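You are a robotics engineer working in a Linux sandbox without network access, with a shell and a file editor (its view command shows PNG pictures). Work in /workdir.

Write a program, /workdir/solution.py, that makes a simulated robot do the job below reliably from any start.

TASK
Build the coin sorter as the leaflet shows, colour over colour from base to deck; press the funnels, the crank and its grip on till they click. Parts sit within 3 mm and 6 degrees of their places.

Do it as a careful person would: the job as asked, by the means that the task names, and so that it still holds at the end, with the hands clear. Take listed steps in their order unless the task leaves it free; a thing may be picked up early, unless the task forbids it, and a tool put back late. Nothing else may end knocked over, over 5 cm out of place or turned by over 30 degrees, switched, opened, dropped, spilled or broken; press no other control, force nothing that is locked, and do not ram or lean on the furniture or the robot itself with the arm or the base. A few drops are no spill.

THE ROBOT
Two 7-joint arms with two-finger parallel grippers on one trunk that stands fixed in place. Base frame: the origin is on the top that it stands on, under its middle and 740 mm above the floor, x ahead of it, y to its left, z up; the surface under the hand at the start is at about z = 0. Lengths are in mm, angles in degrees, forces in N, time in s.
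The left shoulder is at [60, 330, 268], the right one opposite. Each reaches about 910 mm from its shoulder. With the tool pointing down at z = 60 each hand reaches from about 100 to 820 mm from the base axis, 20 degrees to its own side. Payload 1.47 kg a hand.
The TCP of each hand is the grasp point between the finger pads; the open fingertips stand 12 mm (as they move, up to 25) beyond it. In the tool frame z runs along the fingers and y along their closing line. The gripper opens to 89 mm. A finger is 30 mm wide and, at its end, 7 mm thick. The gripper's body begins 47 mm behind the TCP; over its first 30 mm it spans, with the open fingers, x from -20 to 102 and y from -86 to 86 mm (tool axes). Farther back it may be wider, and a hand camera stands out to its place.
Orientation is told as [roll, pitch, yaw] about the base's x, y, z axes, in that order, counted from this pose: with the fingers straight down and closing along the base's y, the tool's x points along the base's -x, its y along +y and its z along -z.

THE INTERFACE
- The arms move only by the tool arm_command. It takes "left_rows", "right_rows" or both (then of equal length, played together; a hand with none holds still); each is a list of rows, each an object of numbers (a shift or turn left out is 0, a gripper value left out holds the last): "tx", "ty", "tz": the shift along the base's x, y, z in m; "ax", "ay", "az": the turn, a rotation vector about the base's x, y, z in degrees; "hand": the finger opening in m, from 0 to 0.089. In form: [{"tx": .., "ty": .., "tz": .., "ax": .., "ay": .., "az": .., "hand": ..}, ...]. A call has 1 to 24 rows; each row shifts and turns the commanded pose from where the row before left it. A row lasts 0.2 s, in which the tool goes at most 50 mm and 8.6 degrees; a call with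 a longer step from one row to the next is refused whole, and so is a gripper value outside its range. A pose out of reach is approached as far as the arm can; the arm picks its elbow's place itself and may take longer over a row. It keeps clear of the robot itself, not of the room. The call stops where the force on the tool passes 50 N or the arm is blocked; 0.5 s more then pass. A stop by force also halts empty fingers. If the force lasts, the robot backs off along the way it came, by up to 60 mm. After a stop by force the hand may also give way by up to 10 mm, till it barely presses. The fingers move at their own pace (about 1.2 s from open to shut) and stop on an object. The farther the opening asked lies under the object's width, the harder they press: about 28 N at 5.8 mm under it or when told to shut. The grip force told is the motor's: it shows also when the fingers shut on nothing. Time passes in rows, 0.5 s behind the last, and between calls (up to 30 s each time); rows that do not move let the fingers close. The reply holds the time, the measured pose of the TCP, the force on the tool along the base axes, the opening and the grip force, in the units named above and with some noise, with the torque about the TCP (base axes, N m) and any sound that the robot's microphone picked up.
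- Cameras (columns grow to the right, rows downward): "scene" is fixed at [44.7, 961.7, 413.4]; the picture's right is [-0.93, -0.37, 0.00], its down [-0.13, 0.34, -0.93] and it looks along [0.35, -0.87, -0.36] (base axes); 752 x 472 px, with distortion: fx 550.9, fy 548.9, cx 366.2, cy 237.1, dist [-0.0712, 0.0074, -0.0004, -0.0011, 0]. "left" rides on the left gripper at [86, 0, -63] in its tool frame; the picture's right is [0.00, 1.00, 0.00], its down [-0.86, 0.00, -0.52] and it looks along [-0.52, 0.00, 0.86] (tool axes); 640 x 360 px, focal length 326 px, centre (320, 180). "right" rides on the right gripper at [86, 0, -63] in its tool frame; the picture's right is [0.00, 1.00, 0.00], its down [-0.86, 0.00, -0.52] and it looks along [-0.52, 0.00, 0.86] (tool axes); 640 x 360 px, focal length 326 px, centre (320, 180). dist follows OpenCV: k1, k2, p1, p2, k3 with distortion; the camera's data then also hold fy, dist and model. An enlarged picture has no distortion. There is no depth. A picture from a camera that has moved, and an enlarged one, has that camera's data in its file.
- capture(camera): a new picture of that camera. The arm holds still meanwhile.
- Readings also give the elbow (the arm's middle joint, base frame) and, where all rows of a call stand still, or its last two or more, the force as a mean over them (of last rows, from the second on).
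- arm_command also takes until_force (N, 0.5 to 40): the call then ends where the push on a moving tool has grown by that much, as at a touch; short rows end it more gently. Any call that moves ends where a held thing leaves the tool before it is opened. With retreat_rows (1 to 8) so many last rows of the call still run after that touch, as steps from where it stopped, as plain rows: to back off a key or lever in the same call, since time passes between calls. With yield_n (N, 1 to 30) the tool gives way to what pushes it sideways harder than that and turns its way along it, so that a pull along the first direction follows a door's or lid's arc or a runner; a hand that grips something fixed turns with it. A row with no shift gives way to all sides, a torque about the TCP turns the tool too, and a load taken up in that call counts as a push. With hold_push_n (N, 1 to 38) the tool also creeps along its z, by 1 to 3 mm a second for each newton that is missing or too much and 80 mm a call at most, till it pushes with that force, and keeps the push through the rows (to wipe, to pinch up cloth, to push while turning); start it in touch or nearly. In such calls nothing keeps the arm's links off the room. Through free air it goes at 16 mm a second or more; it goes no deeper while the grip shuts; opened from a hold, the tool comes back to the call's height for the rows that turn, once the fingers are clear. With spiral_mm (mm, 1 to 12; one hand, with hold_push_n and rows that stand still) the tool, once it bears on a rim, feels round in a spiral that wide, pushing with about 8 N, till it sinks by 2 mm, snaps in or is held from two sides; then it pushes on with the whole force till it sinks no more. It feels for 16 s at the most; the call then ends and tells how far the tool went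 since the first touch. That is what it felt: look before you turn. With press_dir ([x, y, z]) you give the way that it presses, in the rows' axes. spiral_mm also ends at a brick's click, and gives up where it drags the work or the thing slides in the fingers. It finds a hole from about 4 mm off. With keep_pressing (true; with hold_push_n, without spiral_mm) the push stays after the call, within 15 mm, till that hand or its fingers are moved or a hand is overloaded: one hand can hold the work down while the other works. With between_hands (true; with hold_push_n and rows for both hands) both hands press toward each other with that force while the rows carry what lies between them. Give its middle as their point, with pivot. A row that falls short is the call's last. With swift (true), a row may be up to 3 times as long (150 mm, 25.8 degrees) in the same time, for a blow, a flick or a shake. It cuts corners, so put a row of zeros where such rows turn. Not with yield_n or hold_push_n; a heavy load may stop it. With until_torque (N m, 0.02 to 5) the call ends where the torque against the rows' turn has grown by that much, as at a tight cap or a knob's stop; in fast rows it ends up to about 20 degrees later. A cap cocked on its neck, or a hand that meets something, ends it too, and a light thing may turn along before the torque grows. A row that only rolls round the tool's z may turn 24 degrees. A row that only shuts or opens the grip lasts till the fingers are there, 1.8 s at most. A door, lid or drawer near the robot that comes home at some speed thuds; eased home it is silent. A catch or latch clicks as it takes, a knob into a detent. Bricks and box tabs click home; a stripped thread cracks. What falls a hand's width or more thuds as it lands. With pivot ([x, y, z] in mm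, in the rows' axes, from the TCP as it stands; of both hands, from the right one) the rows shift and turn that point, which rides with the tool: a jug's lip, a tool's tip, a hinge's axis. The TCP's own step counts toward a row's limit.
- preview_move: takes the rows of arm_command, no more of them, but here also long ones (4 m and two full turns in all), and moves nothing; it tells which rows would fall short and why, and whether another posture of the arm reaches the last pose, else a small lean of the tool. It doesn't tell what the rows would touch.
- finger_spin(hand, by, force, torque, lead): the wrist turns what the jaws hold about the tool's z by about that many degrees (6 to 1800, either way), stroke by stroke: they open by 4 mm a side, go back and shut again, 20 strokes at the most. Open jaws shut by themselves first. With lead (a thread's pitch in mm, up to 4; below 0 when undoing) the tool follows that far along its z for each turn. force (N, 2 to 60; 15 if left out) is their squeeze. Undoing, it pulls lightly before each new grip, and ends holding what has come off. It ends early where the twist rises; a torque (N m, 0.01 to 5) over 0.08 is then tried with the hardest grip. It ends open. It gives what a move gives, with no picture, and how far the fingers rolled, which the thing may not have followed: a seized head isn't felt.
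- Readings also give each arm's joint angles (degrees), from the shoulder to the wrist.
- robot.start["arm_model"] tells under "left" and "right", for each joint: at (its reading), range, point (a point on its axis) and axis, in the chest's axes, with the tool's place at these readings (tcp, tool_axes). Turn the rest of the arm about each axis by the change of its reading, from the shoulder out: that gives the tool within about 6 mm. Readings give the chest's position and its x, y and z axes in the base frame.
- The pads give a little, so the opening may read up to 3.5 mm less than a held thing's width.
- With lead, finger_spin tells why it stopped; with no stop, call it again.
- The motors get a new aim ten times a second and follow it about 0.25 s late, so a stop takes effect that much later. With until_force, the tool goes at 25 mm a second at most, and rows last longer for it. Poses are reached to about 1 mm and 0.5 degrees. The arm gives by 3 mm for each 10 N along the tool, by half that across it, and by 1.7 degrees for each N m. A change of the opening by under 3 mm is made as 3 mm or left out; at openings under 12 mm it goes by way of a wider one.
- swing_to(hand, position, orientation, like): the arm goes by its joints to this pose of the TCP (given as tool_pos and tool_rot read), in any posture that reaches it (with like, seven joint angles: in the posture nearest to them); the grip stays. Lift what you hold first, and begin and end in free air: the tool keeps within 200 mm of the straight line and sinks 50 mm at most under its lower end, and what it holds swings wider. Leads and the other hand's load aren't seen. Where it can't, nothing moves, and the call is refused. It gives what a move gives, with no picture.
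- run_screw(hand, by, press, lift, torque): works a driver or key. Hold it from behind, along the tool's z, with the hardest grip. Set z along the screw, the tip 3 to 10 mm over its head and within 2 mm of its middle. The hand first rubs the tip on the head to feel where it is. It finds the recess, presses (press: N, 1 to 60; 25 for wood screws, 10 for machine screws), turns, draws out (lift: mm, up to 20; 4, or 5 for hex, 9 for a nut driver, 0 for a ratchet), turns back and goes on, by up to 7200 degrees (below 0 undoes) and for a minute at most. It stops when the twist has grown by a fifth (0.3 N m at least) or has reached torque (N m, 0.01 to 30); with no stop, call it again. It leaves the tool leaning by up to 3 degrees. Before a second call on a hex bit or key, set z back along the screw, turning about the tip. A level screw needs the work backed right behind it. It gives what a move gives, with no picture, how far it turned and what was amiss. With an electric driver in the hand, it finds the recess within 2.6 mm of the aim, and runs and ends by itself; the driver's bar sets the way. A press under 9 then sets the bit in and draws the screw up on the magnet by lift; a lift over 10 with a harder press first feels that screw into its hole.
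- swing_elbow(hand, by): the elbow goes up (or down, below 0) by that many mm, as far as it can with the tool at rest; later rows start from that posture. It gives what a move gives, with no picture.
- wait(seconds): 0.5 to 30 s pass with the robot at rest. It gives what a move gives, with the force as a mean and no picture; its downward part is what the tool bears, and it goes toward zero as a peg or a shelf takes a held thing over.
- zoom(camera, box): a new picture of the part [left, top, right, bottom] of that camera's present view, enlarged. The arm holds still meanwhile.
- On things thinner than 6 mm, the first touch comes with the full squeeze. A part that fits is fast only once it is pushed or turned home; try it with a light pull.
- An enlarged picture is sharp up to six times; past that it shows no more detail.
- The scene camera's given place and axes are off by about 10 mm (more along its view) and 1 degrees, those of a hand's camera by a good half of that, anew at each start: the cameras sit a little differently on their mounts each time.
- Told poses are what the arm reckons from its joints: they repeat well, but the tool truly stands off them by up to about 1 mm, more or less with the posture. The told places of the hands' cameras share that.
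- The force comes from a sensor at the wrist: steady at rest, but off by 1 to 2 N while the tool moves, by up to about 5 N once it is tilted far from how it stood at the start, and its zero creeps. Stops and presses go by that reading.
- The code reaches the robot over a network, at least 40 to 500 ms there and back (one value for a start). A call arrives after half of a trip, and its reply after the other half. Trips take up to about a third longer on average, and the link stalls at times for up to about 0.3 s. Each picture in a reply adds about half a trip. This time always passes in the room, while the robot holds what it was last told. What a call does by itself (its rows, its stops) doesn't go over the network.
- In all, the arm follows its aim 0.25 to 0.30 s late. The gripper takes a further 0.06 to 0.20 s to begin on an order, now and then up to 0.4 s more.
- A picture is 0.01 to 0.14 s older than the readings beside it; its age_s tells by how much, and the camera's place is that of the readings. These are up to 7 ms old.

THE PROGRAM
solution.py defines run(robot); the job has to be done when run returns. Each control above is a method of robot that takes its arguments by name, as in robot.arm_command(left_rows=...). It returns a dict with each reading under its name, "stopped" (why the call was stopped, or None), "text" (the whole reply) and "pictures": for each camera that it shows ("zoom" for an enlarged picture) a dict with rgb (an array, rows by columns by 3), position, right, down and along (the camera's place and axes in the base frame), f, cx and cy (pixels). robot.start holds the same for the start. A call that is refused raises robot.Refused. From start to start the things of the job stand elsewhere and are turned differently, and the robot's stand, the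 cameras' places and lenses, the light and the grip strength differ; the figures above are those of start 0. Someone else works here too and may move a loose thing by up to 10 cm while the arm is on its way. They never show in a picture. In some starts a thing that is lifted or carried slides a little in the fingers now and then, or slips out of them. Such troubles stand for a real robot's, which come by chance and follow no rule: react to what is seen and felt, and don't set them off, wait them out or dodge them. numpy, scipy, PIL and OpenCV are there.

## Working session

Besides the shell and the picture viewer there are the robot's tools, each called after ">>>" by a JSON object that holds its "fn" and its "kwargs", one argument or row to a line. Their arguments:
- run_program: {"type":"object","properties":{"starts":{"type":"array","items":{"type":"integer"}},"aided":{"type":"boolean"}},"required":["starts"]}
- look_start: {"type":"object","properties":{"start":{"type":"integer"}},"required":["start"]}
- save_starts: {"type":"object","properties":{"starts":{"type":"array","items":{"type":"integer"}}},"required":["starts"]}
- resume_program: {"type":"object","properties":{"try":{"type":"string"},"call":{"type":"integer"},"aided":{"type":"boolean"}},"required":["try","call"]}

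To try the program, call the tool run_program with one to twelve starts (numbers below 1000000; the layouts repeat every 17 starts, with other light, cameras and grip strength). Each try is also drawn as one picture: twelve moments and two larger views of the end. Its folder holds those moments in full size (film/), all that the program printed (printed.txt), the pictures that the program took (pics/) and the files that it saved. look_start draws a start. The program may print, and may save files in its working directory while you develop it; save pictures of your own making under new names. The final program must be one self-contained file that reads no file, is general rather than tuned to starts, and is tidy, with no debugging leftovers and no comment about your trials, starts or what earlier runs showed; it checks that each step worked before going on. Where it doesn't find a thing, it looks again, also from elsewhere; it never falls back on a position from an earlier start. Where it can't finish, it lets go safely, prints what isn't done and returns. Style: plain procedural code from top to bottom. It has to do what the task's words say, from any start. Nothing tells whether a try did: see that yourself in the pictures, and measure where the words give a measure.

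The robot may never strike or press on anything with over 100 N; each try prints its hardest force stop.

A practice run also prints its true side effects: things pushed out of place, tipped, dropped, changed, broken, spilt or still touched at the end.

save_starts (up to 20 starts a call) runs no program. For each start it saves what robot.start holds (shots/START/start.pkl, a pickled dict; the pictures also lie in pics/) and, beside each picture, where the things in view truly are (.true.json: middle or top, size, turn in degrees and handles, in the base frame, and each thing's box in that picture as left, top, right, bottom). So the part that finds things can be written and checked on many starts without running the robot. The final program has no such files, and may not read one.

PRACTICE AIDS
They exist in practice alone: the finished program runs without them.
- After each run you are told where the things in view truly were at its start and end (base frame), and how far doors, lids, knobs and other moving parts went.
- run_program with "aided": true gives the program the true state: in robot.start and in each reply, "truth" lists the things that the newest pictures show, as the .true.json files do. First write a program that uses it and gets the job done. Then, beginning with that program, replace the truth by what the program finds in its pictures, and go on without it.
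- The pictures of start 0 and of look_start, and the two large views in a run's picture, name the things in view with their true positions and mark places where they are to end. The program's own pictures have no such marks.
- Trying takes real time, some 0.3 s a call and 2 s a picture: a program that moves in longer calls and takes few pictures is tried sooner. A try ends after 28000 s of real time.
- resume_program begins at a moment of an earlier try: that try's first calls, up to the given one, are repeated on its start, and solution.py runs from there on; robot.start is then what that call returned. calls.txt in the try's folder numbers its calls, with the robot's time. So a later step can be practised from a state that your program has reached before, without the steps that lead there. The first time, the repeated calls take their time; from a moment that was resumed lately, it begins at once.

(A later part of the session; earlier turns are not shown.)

```bash
cd /workdir/dev; cat src/g_*.py src/h_*.py
```

```text
# ---------------------------------------------------------------- planning a transfer

CRUISING_HEIGHT = 135.0
# By how much the fingers stand wider than a part, to take it and to let it go.
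PICK_PLAY, TIGHT_PLAY, RELEASE_PLAY = 14.0, 6.0, 10.0
# Grasps that cost this much serve only to set a part aside or to turn it over.
MAKESHIFT = 150


def grasp_of(width, low, tilt=0, frame=LEVEL, across=None, cost=0):
    """A way to hold a part: the tool's pose in the part's frame, leaning by tilt from the z axis of a frame on it.

    The fingers reach down to the height low in that frame, and by across past its axis. A lean that brings the
    camera low costs more, since the camera then judges distances poorly.
    """
    cos, sin = around(1, abs(tilt))
    across = 15 * cos + 10 * sin if across is None else across
    tip = shift(np.sign(tilt) * (15 * cos - across), 0, low + 15 * sin)
    pose = frame @ tip @ turn(1, tilt) @ FINGERS_DOWN @ shift(z=-fingertip(width))
    return Record(pose=pose, width=width, cost=cost + max(0.8 * tilt, -1.3 * tilt))


def grasps_of(item):
    """The ways to hold a part, the best first."""
    slight, aslant, width = (0, 20, -20), (45, -45, 60, -60, 75, -75, 90, -90), 2 * item.high[1]
    if item.kind == 'deck':
        grasps = [grasp_of(12, 9, tilt, frame) for tilt in slight for frame in turn(2, range(0, 360, 30))]
    elif item.kind == 'hopper ring':
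        grasps = [grasp_of(5, 14, tilt, frame) for tilt in slight for frame in shift(60.6) @ turn(2, (90, 270))]
    elif item.kind == 'star wheel':
        grasps = [grasp_of(26, 22, tilt, frame) for tilt in slight for frame in turn(2, (0, 30, 60))]
    elif item.kind == 'crank':
        grasps = [grasp_of(22, 2.5, tilt, frame) for tilt in slight for frame in shift(3) @ turn(2, (0, 180))]
        grasps += [grasp_of(66, low, tilt, frame, 9, MAKESHIFT) for low, roll in ((-4, 0), (0, 180))
                   for tilt in aslant[:4] for frame in shift(22, 0, 6) @ turn(0, roll) @ turn(2, (90, 270))]
    else:
        low, low_aslant, low_inverted = {'tube': (38, 28, 22), 'funnel': (13, 7, 2.5), 'pillar': (74, 62, 40),
                                         'grip': (8, 2.5, 0)}[item.kind]
        across = min(width / 2 - 2.5, 12)
        grasps = [grasp_of(width, low - abs(tilt) / 6, tilt) for tilt in (0, 15, -15, 30, -30)]
        grasps += [grasp_of(width, low_aslant, tilt, across=across) for tilt in aslant]
        grasps += [grasp_of(width, low_inverted, tilt, end_over_end(item), across, MAKESHIFT) for tilt in aslant]
    if item.kind in ('tube', 'grip'):
        endways = shift(*item.middle) @ turn(2, 90) @ turn(0, 90)
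        grasps += [grasp_of(item.high[2], low, tilt, endways, 7, MAKESHIFT + 3 * (low + 7))
                   for low in (-7, -1) for tilt in (5, -5, 30, -30)]
    return sorted(grasps, key=cost_of)


def stations(item, pose, grasp, depth=12):
    """Poses of the tool about a grasp: drawn far back, just clear of the part, at it, and lifted with it."""
    tool = pose @ grasp
    clear = fingertip(0) - place(inverse(grasp), item.skin)[:, 2].min() + 8
    far = np.clip((CRUISING_HEIGHT + 25 - tool[2, 3]) / max(-tool[2, 2], 0.1), clear + 40, max(150, clear + 40))
    rise = max(CRUISING_HEIGHT - underside(item, pose), depth + 25)
    return tool @ shift(z=-far), tool @ shift(z=-clear), tool, shift(z=rise) @ tool


def crowding(job, item, pose, grasp, opening, depth=12):
    """How tight it is for the gripper on its way to and from a grasp; infinite where it would touch something."""
    far, near, tool, lifted = stations(item, pose, grasp, depth)
    balls = gripper_balls(opening)
    centres = place(np.array([far, near, (near + tool) / 2, tool, (tool + lifted) / 2, lifted]), balls[:, :3])
    radii = balls[:, 3] + 4 * (balls[:, 3] > 0)
    floor = np.where(radii > 0, TRAY_TOP, np.clip(underside(item, pose), 0, TRAY_TOP))
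    if (centres[..., 2] - radii - floor).min() < 1:
        return np.inf
    gaps = (distance(obstacles(job, [item]), centres, radii + 20) - radii).min(0)
    return np.inf if gaps.min() < 1.2 else (np.exp(-gaps / 5) * (1 + radii / 2)).sum()


def hidden_part(job, item, pose, tool):
    """How much of a part other things hide from the camera of a tool, from 0 to 1."""
    points = place(pose, item.skin[::len(item.skin) // 12 + 1])
    return 1 - in_plain_sight(place(tool, CAMERA[:3, 3]), points, seen_things(job, item)).mean()


def best_way(job, arm, item, poses, grasp, openings, depth=None):
    """The best of the poses of a part to take it in, or with a depth to put it in; None if there is none.

    The fingers get the first of the openings for which there is room. A way costs more where the camera
    will not see the part, and where the tool stood when something went wrong.
    """
    ways = []
    for pose in (pose for pose in poses if (pose @ grasp)[2, 2] < 0.1):
        for rank, opening in enumerate(openings):
            cost = 25 * rank + crowding(job, item, pose, grasp, opening, depth or 12)
            if np.isfinite(cost):
                break
        else:
            continue
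        far, near, tool, lifted = stations(item, pose, grasp, depth or 12)
        found = best_posture(job, arm, [far, tool, lifted] if depth is None else [lifted, tool, far])
        if found is None:
            continue
        if depth is None:
            cost += 50 * (hidden_part(job, item, pose, far) + hidden_part(job, item, pose, near))
        else:
            cost += 150 * hidden_part(job, item, shift(z=depth + 22) @ pose, shift(z=depth + 22) @ tool)
        cost += 60 * sum(norm((tool - other)[:3, 3]) < 12 and np.abs(tool - other)[:3, :3].max() < 0.2
                         for other in job.shunned)
        ways.append(Record(cost=cost + found[0], arm=arm, grasp=grasp, pose=pose, joints=found[1], opening=opening))
    return min(ways, key=cost_of, default=None)


def plan_transfer(job, item, goals, depth):
    """The best arm and grasp to take a part to one of the goals, which lie that deep in other parts; or None."""
    best, poses = None, same_poses(item, item.pose)
    if item.two_ended:
        poses = np.concatenate([poses, poses @ end_over_end(item)])
    for grasp in grasps_of(item):
        if (best and best.cost < grasp.cost + 45) or (depth and grasp.cost >= MAKESHIFT):
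            break
        for arm in job.arms.values():
            way = best_way(job, arm, item, poses, grasp.pose, (grasp.width + PICK_PLAY, grasp.width + TIGHT_PLAY))
            onward = way and best_way(job, arm, item, goals, grasp.pose, [grasp.width + RELEASE_PLAY], depth)
            if onward:
                way.cost, way.width = way.cost + onward.cost + grasp.cost + 10 * arm.resting, grasp.width
                best = min(best or way, way, key=cost_of)
    return best


def plan_step(job, step):
    return plan_transfer(job, step.item, same_poses(step.item, goal_of(step)), step.depth)


def plan_ahead(job, step, pose):
    """The plan for a step as it would be with its part in this pose, once the steps before it are done."""
    present = [item.pose for item in job.kit]
    for earlier in job.steps[:job.steps.index(step)]:
        earlier.item.pose = goal_of(earlier)
    step.item.pose = pose
    plan = plan_step(job, step)
    for item, kept in zip(job.kit, present):
        item.pose = kept
    return plan


def spare_places(job, item):
    """For each arm, up to three spots of bare bench that have much room about them."""
    spots = np.mgrid[140:520:20, -380:600:20, 0:1].reshape(3, -1).T.astype(float)
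    radius = norm(item.high - item.low) / 2 + 12
    patch = np.vstack([around(radius * share, range(0, 360, 30)) for share in (0.4, 1)])
    patches = spots[:, None] + np.c_[patch, np.zeros(len(patch))]
    bare = np.max([(sample(colour_layer(shot, 'wood'), project(shot, patches))
                    * in_picture(project(shot, patches))).mean(1) for shot in job.overview], 0)
    room = distance(obstacles(job), spots + 15 * UP, 120.0)
    room = np.minimum(room, distance(job.kit[:1], spots, 200.0) - 50)
    chosen = []
    for arm in job.arms.values():
        stretch = norm(spots[:, :2] - arm.shoulder[:2])
        merit = np.where((bare > 0.85) & (room > radius) & (stretch < 560), room - np.abs(stretch - 380) / 6, -np.inf)
        for _ in range(3):
            if np.isfinite(merit.max()):
                chosen.append(spots[merit.argmax()])
                merit[norm(spots - chosen[-1]) < 70] = -np.inf
    return chosen


def places_aside(job, item):
    """Places to put a part down in, upright ones and lying ones; each is a stack of poses that are as good."""
    upright = [turn(2, range(0, 360, 30)) @ grounded(item, LEVEL)] * (item.kind != 'pillar')
    lying = [turn(2, yaw) @ grounded(item, rest) @ turn(2, [0] if item.period else [90, 270])
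             for rest in item.rests if abs(rest[2, 2]) < 0.5 for yaw in range(0, 360, 45)]
    spots = spare_places(job, item)
    return [[shift(*spot) @ poses for spot in spots for poses in kind] for kind in (upright, lying) if kind and spots]


def plan_aside(job, step):
    """A plan and the goals to move a part to a spare place, best to one from which it can go straight in; or None."""
    item, kinds = step.item, places_aside(job, step.item)
    plans = [plan_transfer(job, item, np.concatenate(places), 0) for places in kinds]
    for places in (places for places, plan in zip(kinds, plans) if plan):
        onward = [plan_ahead(job, step, poses[0]) for poses in places]
        costs = np.array([plan.cost if plan else np.inf for plan in onward])
        for limit in (costs.min() + 30, 1000) if np.isfinite(costs.min()) else ():
            goals = np.concatenate([poses for poses, cost in zip(places, costs) if cost < limit])
            plan = plan_transfer(job, item, goals, 0)
            if plan:
                return plan, goals
    return next(((plan, np.concatenate(places)) for places, plan in zip(kinds, plans) if plan), None)
# ---------------------------------------------------------------- taking a part and putting it down

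def follow(job, item, shot):
    """Correct a part's pose by a picture in which it should be about where it was, and tell whether it is."""
    things, last = seen_things(job, item), item.pose
    quality, pose = settle(item, last, [shot], things, 2, trust=0.8)
    if quality < 0.65:
        near_by = find(item, [shot], things, area_around(middle_of(item), 15), heights=heights_for(item), in_view=0.3)
        quality, pose = max((quality + 0.05, pose), near_by, key=first)
    if note_pose(item, quality, pose) and max(pose_error(item, item.pose, last)) < 8:
        item.pose = aligned(item, item.pose, last)
        return True
    return False


def holds_load(job, arm):
    return max(arm.width - 4.5, 1.5) < opening_of(job, arm) < arm.width + 3


def close_on(job, item, plan):
    """Go to a part, correct the grasp by two pictures on the way down, and close the fingers on it."""
    arm, item.pose, plan.arm.width = plan.arm, plan.pose, plan.width
    travel(job, arm, plan.joints)
    set_fingers(job, arm, plan.opening)
    for _ in range(2):
        if not follow(job, item, photograph(job, arm, item)):
            if item.missing:
                job.shunned.append(plan.pose @ plan.grasp)
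            raise Setback(f'the {item.name} does not lie as it did')
        _, near, tool, _ = stations(item, item.pose, plan.grasp)
        must_move(job, arm, near, until_force=8)
    item.missing = True
    job.shunned.append(tool)
    if not move(job, arm, tool, stride=5, until_force=5):
        if norm((tool_of(job, arm) - tool)[:3, 3]) > 6:
            raise Setback(f'the fingers met something on their way to the {item.name}')
        move(job, arm, shift(z=1.5) @ arm.aim)
    set_fingers(job, arm, 0)
    pause(job)
    if not holds_load(job, arm):
        raise Setback(f'the fingers did not close on the {item.name}')
    job.shunned.pop()
    item.missing, item.origin = False, item.pose
    arm.load, arm.grasp = item, inverse(tool_of(job, arm)) @ item.pose
    arm.grasp[1, 3] += place(inverse(plan.grasp), item.middle)[1] - place(arm.grasp, item.middle)[1]


def take(job, item, plan):
    close_on(job, item, plan)
    arm, lifted = plan.arm, stations(item, item.pose, plan.grasp)[3]
    must_move(job, arm, shift(z=20) @ arm.aim, stride=5)
    must_move(job, arm, shift(z=lifted[2, 3] - arm.aim[2, 3]) @ arm.aim)


def carry(job, arm, goals, depth):
    """Bring the load high over the handiest of the goals, and tell which that is; None if none can be reached."""
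    for _ in range(4):
        way = best_way(job, arm, arm.load, goals, inverse(arm.grasp), [arm.width + RELEASE_PLAY], depth)
        if way is None:
            return None
        try:
            travel(job, arm, way.joints)
            return way.pose
        except Setback:
            pause(job)
            if not holds_load(job, arm):
                raise
    return None


def measure_load(job, arm, shot):
    """Correct by a picture how the part sits in the fingers; it may have slid or swung."""
    item, closing = arm.load, shot.tool[:3, 1]
    if not holds_load(job, arm):
        raise Setback(f'the {item.name} has slipped out')
    aside = unit(np.cross(closing, UP))
    axes, pivot = np.c_[aside, closing, np.cross(aside, closing)], place(inverse(item.pose) @ shot.tool, 12 * UP)
    # Slide, swing, slack, and by how much better the fit must be than that of the part at rest in the fingers.
    cases = [(0, 0, [0.3, 0.4, 0.3, 0.5, 0.5, 1.5], 0)]
    cases += [(slide, 0, [0.4, 0.4, 2, 0.5, 0.5, 1.5], 0.05) for slide in (*range(2, 21, 3), -3, -6, -9)]
    cases += [(slide, swing, [2, 0.4, 2, 0.7, 3, 1.5], 0.15) for slide in (0, 6) for swing in (0, 8, -8, 18, -18)]
    best = 0.22, None
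    for slide, swing, slack, handicap in cases:
        if best[0] + handicap < 0.85:
            guess = varied(item.pose, np.r_[-slide * UP, swing * closing], pivot)
            pose, share = fit(item, guess, [shot], slack, axes=axes, widths=(10, 7, 5, 3, 2, 1.5))
            best = max(best, (share - handicap, pose), key=first)
    if best[1] is None:
        raise Setback(f'the {item.name} cannot be made out in the fingers')
    item.pose = best[1]
    arm.grasp = inverse(shot.tool) @ item.pose


def tool_for(arm, goal):
    """The pose of the tool that has its load at the goal, with the least turn from where it is."""
    return aligned(arm.load, goal, arm.load.pose) @ inverse(arm.grasp)


def let_go(job, arm):
    """Open the fingers and draw the hand back."""
    item, arm.load = arm.load, None
    set_fingers(job, arm, arm.width + RELEASE_PLAY)
    far, near, _, _ = stations(item, item.pose, inverse(arm.grasp))
    must_move(job, arm, near, stride=8)
    must_move(job, arm, far)


def lay_down(job, arm, goals):
    """Put the load down at one of the goals and let go; tell whether that could be done."""
    item = arm.load
    for _ in range(3):
        goal = carry(job, arm, goals, 0)
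        if goal is None:
            break
        try:
            measure_load(job, arm, photograph(job, arm))
        except Setback:
            if not holds_load(job, arm):
                raise
        above, target = arm.aim, tool_for(arm, goal)
        if move(job, arm, shift(z=25) @ target, until_force=6):
            move(job, arm, shift(z=-3) @ target, stride=2, until_force=3)
        if tool_of(job, arm)[2, 3] < target[2, 3] + 9 or not holds_load(job, arm):
            let_go(job, arm)
            item.missing = not follow(job, item, photograph(job, arm, item))
            return True
        job.shunned.append(target)
        must_move(job, arm, above, stride=10)
    return False


def set_aside(job, step):
    """Move a part to where it can be taken in another way; tell whether a way was found."""
    plan, goals = plan_aside(job, step) or (None, None)
    if plan is not None:
        take(job, step.item, plan)
        if not lay_down(job, plan.arm, goals):
            raise Setback(f'the {step.item.name} cannot be set aside')
    return plan is not None


# ---------------------------------------------------------------- putting a part in

def shift_built(job, anchor, pose):
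    """Take a new pose for a part of the sorter; what is built on it goes along, and if it went far, all does."""
    change = pose @ inverse(anchor.pose)
    far = norm((pose - anchor.pose)[:3, 3]) > 8
    for item in job.built[0 if far else job.built.index(anchor):]:
        item.pose = change @ item.pose


def measure_anchor(job, anchor, shots, guess=None):
    """Correct by pictures where a part of the sorter is, and tell whether it is about where it was, or at the guess."""
    things = seen_things(job, anchor) + [arm.load for arm in job.arms.values() if arm.load is not None]
    pose, share = fit(anchor, anchor.pose if guess is None else guess, shots, [3, 3, 0.4, 0.03, 0.03, 3], things,
                      widths=(8, 5, 3, 2, 1.5))
    if share > 0.45:
        shift_built(job, anchor, pose)
    return share > 0.45


def locate_anchor(job, arms, anchor):
    """Search for a part of the sorter round the place where it was; those on the deck's post can only have turned."""
    on_post, origin = anchor.kind in ('star wheel', 'crank'), anchor.pose[:3, 3]
    reach = 40 if on_post else 140
    for lean in (15, 30):
        shots = look_around(job, arms, origin, [(260 + reach, lean)] * 2, anchor, reach)
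        if measure_anchor(job, anchor, shots):
            return
        quality, pose = find(anchor, shots, [], area_around(origin, reach), [LEVEL], origin[2:], in_view=0.4)
        if quality > 0.25 and not (on_post and norm(pose[:3, 3] - origin) > 8):
            guess = shift(*pose[:2, 3], origin[2]) @ turn(2, yaw_of(aligned(anchor, pose, anchor.pose)))
            if measure_anchor(job, anchor, shots, guess):
                return
    raise Setback(f'the {anchor.name} is not to be found')


def bear(job, arm, zero, push):
    """Move the aim so that the tool bears down with this force and gives way to the side."""
    felt = force_of(job, arm) - zero - push * UP
    along = arm.aim[:3, 2]
    step = 0.17 * (felt + along * (along @ felt))
    move(job, arm, shift(*(step * min(1, 3 / max(norm(step), 1e-6)))) @ arm.aim)
    pause(job)


def push_home(job, arm, target, clicks, most):
    """Go down to the tool's pose at which the part is home, giving way to the side; tell by how much it stays above.

    While the tool does not sink, the push grows up to the force most.
    """
    pause(job)
    zero, job.sounds = force_of(job, arm), ''
    move(job, arm, shift(z=-1) @ target, stride=3, until_force=4)
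    pause(job)
    push, stalled, before = 6, 0, np.inf
    for _ in range(40):
        felt, gap = (force_of(job, arm) - zero)[2], tool_of(job, arm)[2, 3] - target[2, 3]
        if 'snap' in job.sounds or (not clicks and gap < 1.5 and felt > 3) or stalled > 2 or gap < -4:
            break
        if before - gap < 0.6:
            stalled += push == most
            push = min(push + 6, most)
        before = gap
        bear(job, arm, zero, push)
    if norm(force_of(job, arm) - zero) > 4:
        move(job, arm, shift(*(tool_of(job, arm) - arm.aim)[:3, 3]) @ arm.aim)
    return gap


def put_in(job, arm, step):
    """Line the load up over its place by a picture, put it in and let go.

    If it does not go in, it is tried again a little off, first along the camera's line of sight.
    """
    item, anchor, lined_up = step.item, step.anchor, False
    for along, across in [(0, 0), (0, 0), (1.4, 0), (-1.4, 0), (0, 1.4), (0, -1.4), (2.8, 0), (-2.8, 0)]:
        if not lined_up and carry(job, arm, same_poses(item, goal_of(step)), step.depth) is None:
            break
        must_move(job, arm, shift(z=step.depth + 22) @ tool_for(arm, goal_of(step)), until_force=8)
        job.shunned.append(tool_for(arm, goal_of(step)))
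        shot = photograph(job, arm)
        measure_load(job, arm, shot)
        if other_way_round(item, item.pose, [shot]):
            arm.grasp, item.origin = arm.grasp @ end_over_end(item), item.origin @ end_over_end(item)
            raise Setback(f'the {item.name} is held upside down')
        lined_up = item.kind == 'deck' or measure_anchor(job, anchor, [shot])
        if not lined_up:
            must_move(job, arm, stations(item, item.pose, inverse(arm.grasp))[3])
            locate_anchor(job, [arm], anchor)
            continue
        job.shunned.pop()
        sideways = unit(arm.aim[:3, 1] * (1, 1, 0))
        target = shift(*(along * np.cross(sideways, UP) + across * sideways)) @ tool_for(arm, goal_of(step))
        must_move(job, arm, shift(z=step.depth + 14) @ target)
        gap = push_home(job, arm, target, step.clicks, 27 if step.clicks else 14)
        step.clicked |= step.clicks and 'snap' in job.sounds
        if step.clicks and not step.clicked and gap < 4.5:
            measure_load(job, arm, photograph(job, arm))
            gap = (item.pose - goal_of(step))[2, 3]
        if step.clicked or -4 < gap < min(0.45 * step.depth, 4.5):
            return let_go(job, arm)
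    raise Setback(f'the {item.name} does not go in')


def press(job, step):
    """Press a part that stands at its place down with the fingertips, till it clicks."""
    item, goals = step.item, same_poses(step.item, goal_of(step))
    opening, top = {'funnel': (34, 26), 'crank': (11, 12), 'grip': (0, 29.2)}[item.kind]
    ways = [best_way(job, arm, item, goals, grasp_of(opening, top, 0, frame).pose, [opening])
            for frame in turn(2, (0, 180)[:1 + bool(item.period)]) for arm in free_arms(job)]
    way = min(filter(None, ways), key=lambda way: way.cost + 30 * way.arm.resting, default=None)
    if way is None:
        raise Setback(f'the {item.name} cannot be reached to press it')
    arm = way.arm
    travel(job, arm, way.joints)
    set_fingers(job, arm, opening)
    if not follow(job, item, photograph(job, arm, item)):
        raise Setback(f'the {item.name} does not stand as it did')
    far, near, tool, _ = stations(item, shift(*(item.pose - way.pose)[:2, 3]) @ way.pose, way.grasp)
    must_move(job, arm, shift(z=5) @ near, until_force=8)
    push_home(job, arm, tool, True, 38)
    step.clicked |= 'snap' in job.sounds
    must_move(job, arm, far)
    return arm


def sits_right(job, step, shots):
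    """Whether the pictures show the part at its place; its pose is set to what they show there."""
    item, goal, things = step.item, goal_of(step), seen_things(job, step.item)
    quality, pose = settle(item, goal, shots, things, 3)
    for rise in (step.depth / 2, step.depth) if quality < 0.65 else ():
        raised_quality, raised = settle(item, shift(z=rise) @ goal, shots, things, 3)
        if raised_quality > quality + 0.08:
            quality, pose = raised_quality, raised
    off, turned = pose_error(item, pose, goal)
    item.missing, item.pose = quality < FOUND, aligned(item, pose, goal)
    return not item.missing and off < 2.6 and turned < 4


def confirm(job, step, shots=()):
    """Whether the part sits at its place, by the pictures or else by a closer look from two sides."""
    item = step.item
    if not (shots and measure_anchor(job, step.anchor, shots) and sits_right(job, step, shots)):
        item.missing, item.pose = False, goal_of(step)
        shots = look_around(job, free_arms(job), middle_of(item), [(240, 30)] * 2, item, margin=50)
        measure_anchor(job, step.anchor, shots)
        if not sits_right(job, step, shots):
            return False
    item.pose = goal_of(step)
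    return True
```

```bash
cd /workdir/dev; cat src/i_*.py; cat harness.py drops.py
```

```text
# ---------------------------------------------------------------- the job

TRIES = 8


def withdraw(job, arm):
    """Rise clear of the parts; fingers that hold nothing for certain open first."""
    pause(job)
    arm.aim = tool_of(job, arm)
    if arm.load is not None and not holds_load(job, arm):
        arm.load.missing, arm.load = True, None
    balls = hand_balls(job, arm)
    centres = place(arm.aim, balls[:, :3])
    if centres[:, 2].min() > CRUISING_HEIGHT - 5 and room_for(obstacles(job), centres, balls[:, 3]) > 25:
        return
    if arm.load is None:
        if opening_of(job, arm) < arm.width + 5:
            set_fingers(job, arm, arm.width + PICK_PLAY)
        move(job, arm, arm.aim @ shift(z=-40))
    lowest = place(arm.aim, hand_balls(job, arm)[:, :3])[:, 2].min()
    move(job, arm, shift(z=max(CRUISING_HEIGHT - lowest, 30)) @ arm.aim)


def put_back(job, arm):
    """Get rid of the load safely: where it came from, on a spare place, or on what is under the hand."""
    item = arm.load
    for goals in [same_poses(item, item.origin), *map(np.concatenate, places_aside(job, item))]:
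        if lay_down(job, arm, goals):
            return
    move(job, arm, shift(z=-underside(item, item.pose)) @ arm.aim, until_force=3)
    let_go(job, arm)
    item.missing = True


def free_hand(job, arm):
    """Get a hand clear of the parts and empty."""
    for _ in range(3):
        try:
            withdraw(job, arm)
            if arm.load is not None:
                put_back(job, arm)
            return
        except Setback as setback:
            print(f'Setback: {setback}.')


def fell_into_place(job, step):
    """Whether a part that went missing over its place stands in or on it."""
    item, last = step.item, step.item.pose
    if step.anchor in job.built and norm((last - goal_of(step))[:2, 3]) < 40:
        confirm(job, step)
        if item.missing:
            item.pose = last
    return not item.missing


def recover(job, setback):
    """After a setback, get the hands free and search for the parts that have gone missing."""
    print(f'Setback: {setback}.')
    for arm in job.arms.values():
        if not arm.resting:
            free_hand(job, arm)
    try:
        for step in job.steps * 2:
            item = step.item
            if item.missing and item.pose is not None and not (fell_into_place(job, step) or locate(job, item)):
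                item.pose = None
    except Setback as setback:
        print(f'Setback: {setback}.')


def look_over_base(job, kinds):
    """Measure the base anew; the parts of these kinds that do not sit right on it count as not built."""
    base = job.kit[0]
    shots = look_around(job, free_arms(job), middle_of(base), [(320, 25)] * 2, base, margin=15)
    if not measure_anchor(job, base, shots):
        locate_anchor(job, free_arms(job), base)
    for step in job.steps:
        if step.item.kind in kinds and not confirm(job, step, shots):
            job.built.remove(step.item)
            raise Setback(f'the {step.item.name} does not sit right')


def bring(job, step):
    """Take a part to its place, by way of a spare place if it cannot go there as it lies. Tells the arm."""
    item = step.item
    for _ in range(3):
        if item.missing and not locate(job, item):
            raise Setback(f'the {item.name} is not to be found')
        plan = plan_step(job, step)
        if plan is not None:
            take(job, item, plan)
            put_in(job, plan.arm, step)
            return plan.arm
        if step.tries == 1 or not set_aside(job, step):
            break
    raise Setback(f'the {item.name} cannot be reached')


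def stands_at_place(step):
    if step.item.missing:
        return False
    off, turned = pose_error(step.item, step.item.pose, goal_of(step))
    return off < 7 and turned < 12


def do_step(job, step):
    """Put a part in and make sure that it has clicked if it is to, or else that it sits right."""
    if step.item.kind == 'deck':
        look_over_base(job, ('funnel', 'pillar') if step.tries < 4 else ())
    seated = stands_at_place(step) and confirm(job, step)
    if not (seated or (step.clicks and stands_at_place(step))):
        arm = bring(job, step)
        seated = step.clicked or confirm(job, step, [photograph(job, arm)])
    if step.clicks and not (seated and step.clicked) and stands_at_place(step):
        arm = press(job, step)
        seated = step.clicked or (step.tries > 2 and confirm(job, step, [photograph(job, arm)]))
    if not seated:
        raise Setback(f'the {step.item.name} does not sit right')


def make_room_ahead(job):
    """Set aside the parts near the base that the growing sorter would make hard to reach."""
    for step in (step for step in job.steps if step.anchor is not job.kit[0]):
        item = step.item
        for _ in range(3):
            try:
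                if not item.missing and distance(job.kit[:1], middle_of(item), 150.0) < 150:
                    plan = plan_ahead(job, step, item.pose)
                    if plan is None or plan.cost > 170:
                        set_aside(job, step)
                break
            except Setback as setback:
                recover(job, setback)


def count_as_built(job, step):
    step.item.missing, step.item.pose = False, goal_of(step)
    job.built.append(step.item)
    job.shunned = []
    for arm in job.arms.values():
        arm.refused = []


def build(job):
    """Go through the leaflet's steps, stage by stage.

    Within a stage, a part that has fallen on the base comes first, and one that gives other trouble waits its turn.
    """
    def turn_of(step):
        fallen = not step.item.missing and distance(job.kit[:1], middle_of(step.item) * (1, 1, 0), 20.0) < 5
        return step.stage, step.tries - 2 * fallen

    while True:
        waiting = [step for step in job.steps if step.item not in job.built]
        if not waiting:
            return
        step = min(waiting, key=turn_of)
        if step.tries == TRIES:
            raise Setback(f'the {step.item.name} could not be put in')
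        step.tries += 1
        try:
            do_step(job, step)
            count_as_built(job, step)
        except Setback as setback:
            if step.clicked:
                count_as_built(job, step)
            recover(job, setback)


def turn_crank(job, angle):
    """Take the crank by its grip and turn it about the deck's post."""
    deck, _, star, _, grip = job.kit[-5:]
    changes = deck.pose @ turn(2, np.linspace(0, angle, int(abs(angle) / 8) + 2)[1:]) @ inverse(deck.pose)
    plan = plan_transfer(job, grip, changes[-1] @ same_poses(grip, grip.pose), 0)
    if plan is None:
        raise Setback('the grip cannot be reached')
    arm = plan.arm
    close_on(job, grip, plan)
    start, last = arm.aim, grip.pose
    for change in changes:
        move(job, arm, change @ start, stride=2, until_force=8)
    let_go(job, arm)
    grip.pose = last
    shift_built(job, star, changes[-1] @ star.pose)


def set_crank(job):
    """See that the star wheel and the crank point as the leaflet shows, turn them if not, and tell whether they do."""
    deck, _, star, crank, grip = job.kit[-5:]
    for _ in range(TRIES):
        try:
            shots = look_around(job, free_arms(job), middle_of(star), [(290, 20)] * 2, deck, margin=15)
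            for anchor in (deck, star, crank):
                if not measure_anchor(job, anchor, shots):
                    locate_anchor(job, free_arms(job), anchor)
            grip.missing, grip.pose = False, goal_of(job.steps[-1])
            astray = [yaw_of(inverse(deck.pose) @ item.pose) for item in (star, crank)]
            astray[0] -= 90 * round((astray[0] - astray[1]) / 90)
            if abs(np.mean(astray)) < 2.5:
                return np.abs(astray).max() < 6
            turn_crank(job, -np.mean(astray))
        except Setback as setback:
            print(f'Setback: {setback}.')
            for arm in job.arms.values():
                arm.load = None
                if not arm.resting:
                    free_hand(job, arm)
    return False


def run(robot):
    kit = make_kit()
    job = Record(robot=robot, readings=dict(robot.start), sounds='', room=make_room(), kit=kit, built=kit[:1],
                 steps=make_steps(kit), arms={name: make_arm(robot.start, name) for name in HANDS}, overview=[],
                 shunned=[], dice=np.random.default_rng(0))
    for arm in job.arms.values():
        arm.aim = tool_of(job, arm)
    not_done = []
    try:
        survey(job)
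        make_room_ahead(job)
        build(job)
        if not set_crank(job):
            not_done.append('the crank does not point as the leaflet shows')
    except Setback as setback:
        print(f'Stopped: {setback}.')
    for arm in job.arms.values():
        try:
            park(job, arm)
        except Setback:
            free_hand(job, arm)
    for step in job.steps:
        if step.item not in job.built:
            not_done.append(f'the {step.item.name} is not in place')
        elif step.clicks and not step.clicked:
            not_done.append(f'the {step.item.name} has not clicked')
    print('Not done: ' + '; '.join(not_done) + '.' if not_done else 'The coin sorter is built.')
# ---- dev harness
import pickle, time, copy, sys, traceback
np.set_printoptions(precision=1, suppress=True, linewidth=250)
LOG = open('log.txt', 'w', buffering=1)
DEV = Record(job=None, t=0, n=0, calls=0, depth=0, text='')
def log(*a): print(f'{DEV.t:6.1f} #{DEV.calls:<4d}' + ' ' * DEV.depth, *a, file=LOG)
def brief(v):
    if isinstance(v, np.ndarray):
        if v.shape == (4, 4): return f'<{v[:3, 3]} z{(v[:3, 2] * 100).round().astype(int)} a{np.degrees(np.arctan2(v[1, 0], v[0, 0])):.1f}>'
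        return str(v) if v.size < 10 else '[..]'
    if hasattr(v, 'name'): return v.name
    if hasattr(v, 'item') and hasattr(v, 'anchor'): return v.item.name
    if hasattr(v, 'rgb'): return f'shot{v.n}'
    if hasattr(v, 'joints'): return f'plan {v.arm.name} c{v.cost:.0f} tool {brief(v.pose @ v.grasp)} q{v.joints.round()}'
    if isinstance(v, (float, np.floating)): return f'{v:.2f}'
    if isinstance(v, (tuple, list)): return '(' + ','.join(map(brief, v[:8])) + ')' if len(v) < 9 else '(..)'
    return '' if isinstance(v, Record) else str(v)
def wrap(name, args=(), start=False, after=None, quiet=False):
    f = globals()[name]
    def g(*a, **k):
        t = time.process_time(); head = name + ' ' + ' '.join(brief(a[i]) for i in args if i < len(a))
        if start: log('>', head)
        DEV.depth += 1
        try: r = f(*a, **k)
        except Setback as e:
            DEV.depth -= 1; log(head, '!!', e); raise
        DEV.depth -= 1; t = time.process_time() - t
        if quiet and r is None and DEV.depth > 1: return r
        if not start or r is not None or after: log(head, '=', brief(r), after(*a) if after else '', f'[{t:.0f}s]' if t > 2 else '')
        return r
    globals()[name] = g
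_order = order
def order(job, control, **k):
    DEV.job = job; DEV.calls += 1
    try: r = _order(job, control, **k)
    except Setback as e:
        log('REFUSED', control, str(e.__context__)[:200], k.get('like') and np.array(k['like']).round()); raise
    DEV.t = r.get('time_s', DEV.t)
    extra = [l for l in r['text'].split('\n') if l and not l.startswith(('left_', 'right_', 'chest', 'head pan', 'time_s', 'left j', 'right j'))]
    text = ' / '.join(extra).replace('the force on the tool changed by as much as was asked', 'touch').split('; the commanded')
    if extra and control not in ('capture', 'zoom'): log('   |', control, text[0][:200], r.get('heard', '') if len(text) > 1 else '')
    return r
_photograph = photograph
def photograph(job, arm, *a, **k):
    s = _photograph(job, arm, *a, **k); DEV.n += 1; s.n = DEV.n
    pickle.dump(dict(arm=arm.name, mount=arm.mount, gains=arm.gains, tool=s.tool, focal=s.focal, centre=s.centre, opening=opening_of(job, arm),
                     png=cv2.imencode('.png', s.rgb)[1], poses=[None if p.missing else p.pose for p in job.kit], room=[(t.name, t.pose) for t in job.room],
                     load=arm.load and job.kit.index(arm.load)), open(f'shot{s.n}.pkl', 'wb'))
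    return s
_fit = fit
def fit(item, pose, shots, *a, **k):
    r = _fit(item, pose, shots, *a, **k); DEV.share = r[1]; DEV.fits = getattr(DEV, 'fits', 0) + 1
    return r
_bear = bear
def bear(job, arm, zero, push):
    log(f'  bear {push}: at', tool_of(job, arm)[:3, 3], 'aim', arm.aim[:3, 3], 'F', force_of(job, arm) - zero, 'w', opening_of(job, arm)); return _bear(job, arm, zero, push)
_measure_load = measure_load
def measure_load(job, arm, shot):
    g = arm.grasp; DEV.fits = 0
    try: _measure_load(job, arm, shot)
    finally:
        DEV.share = fit(arm.load, arm.load.pose, [shot], [.01] * 6, widths=(2, 1.5))[1]
        m = arm.load.middle; d = arm.grasp @ inverse(g)
        log(f'measure_load shot{shot.n} d', place(arm.grasp, m) - place(g, m), Rotation.from_matrix(d[:3, :3]).as_rotvec(degrees=True), f'share {DEV.share:.2f} fits {DEV.fits} w', opening_of(job, arm))
_settle = settle
def settle(*a, **k):
    r = _settle(*a, **k); DEV.q = r[0]; return r
_note = note_pose
def note_pose(item, quality, pose):
    DEV.q = quality; return _note(item, quality, pose)
sh = lambda job, item, *a: f'{DEV.share:.2f} {brief(item.pose)}'
qu = lambda job, item, *a: f'q{DEV.q:.2f} {brief(item.pose)}'
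_find = find
def find(item, shots, things, area=BENCH, *a, **k):
    t = time.process_time(); r = _find(item, shots, things, area, *a, **k)
    if np.ptp(area[:, 0]) > 40 and (item.kind != 'base' or len(shots) > 1): log('find', item.name, f'{shots[0].n}-{shots[-1].n}', brief(r), f'[{time.process_time() - t:.0f}s]')
    return r
wrap('calibrate', (1,), after=lambda job, arm, base: f'{DEV.share:.2f} {brief(base.pose)} mount {arm.mount[:3, 3]}')
wrap('inspect', (1,), after=lambda job, item: f'shot{DEV.n} ' + qu(job, item)); wrap('locate', (1,), True); wrap('plan_transfer', (1,), quiet=True); wrap('follow', (1, 2), after=qu)
wrap('measure_anchor', (1,), after=sh); wrap('push_home', (2,), after=lambda job, arm, *a: brief(tool_of(job, arm)) + job.sounds.strip())
wrap('sits_right', (1, 2), after=lambda job, step, s: f'q{DEV.q:.2f} off {(inverse(goal_of(step)) @ step.item.pose)[:3, 3]} {brief(pose_error(step.item, step.item.pose, goal_of(step)))}')
wrap('do_step', (1,), True); wrap('withdraw', (1,), True); wrap('carry', (1,), after=lambda job, arm, *a: f'{joints_of(job, arm).round()}')
for name in ('set_aside', 'press', 'put_back', 'look_over_base', 'set_crank', 'turn_crank'): wrap(name, (1,), True)
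wrap('fell_into_place', (1,), True); wrap('locate_anchor', (2,), True); wrap('spare_places', (1,)); wrap('check_loose_parts', (), after=lambda job, s: [i.name for i in job.kit if i.missing])
_run = run
def run(robot):
    t = time.time()
    try: _run(robot)
    except Exception:
        log(traceback.format_exc()); print('CRASH', traceback.format_exc()[-300:])
    log('end; cpu', round(time.process_time()), 'wall', round(time.time() - t))
# ---- dev only: let parts fall on purpose, to exercise the recoveries
import os
SEED = int(''.join(c for c in os.getcwd().split('start')[-1] if c.isdigit()) or 0) if 'start' in os.getcwd() else int(time.time() * 1000) % 100000
RNG = np.random.default_rng(SEED)
DROP = Record(done=set(), swing=False)
KINDS = [('tube', 'funnel'), ('funnel', 'pillar'), ('pillar', 'deck', 'hopper ring', 'star wheel', 'crank', 'grip')][SEED % 3]
log('drops', SEED, KINDS)
def fall(job, arm, goal, stride):
    rows = [dict(r) for r in rows_between(arm.aim, goal, stride)]
    rows[max(0, len(rows) - 3)]['hand'] = min(88, arm.width + 16) / 1000
    order(job, 'arm_command', **{arm.name + '_rows': rows + [{}] * 3}); arm.aim = goal
    log('INJECTED DROP', arm.load.name, brief(arm.load.pose)); set_fingers(job, arm, 0)
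    raise Setback(f'(test drop of the {arm.load.name})')
_take = take
def take(job, item, plan):
    k = job.kit.index(item); DROP.swing = False
    if item.kind in KINDS and k not in DROP.done and RNG.random() < 0.45:
        DROP.done.add(k)
        if RNG.random() < 0.4:
            close_on(job, item, plan); arm = plan.arm
            must_move(job, arm, shift(z=20) @ arm.aim, stride=5)
            fall(job, arm, shift(z=RNG.uniform(70, 115)) @ arm.aim, 20)
        DROP.swing = True
    _take(job, item, plan)
_travel = travel
def travel(job, arm, goal):
    if arm.load is None or not DROP.swing: return _travel(job, arm, goal)
    DROP.swing = False; park(job, other_arm(job, arm)); swings = plan_swings(job, arm, goal)
    if not swings: return _travel(job, arm, goal)
    a, b = joints_of(job, arm), swings[0]; f = RNG.uniform(0.03, 0.7); q = a + f * (b - a)
    g = min(1, f + 20 / np.abs(b - a).max())
    _travel(job, arm, q); end = link_poses(arm, a + g * (b - a))[6]
    fall(job, arm, end, max(norm((end - arm.aim)[:3, 3]) / 3.2, 5).clip(0, 45) if norm((end - arm.aim)[:3, 3]) > 16 else 5)
```

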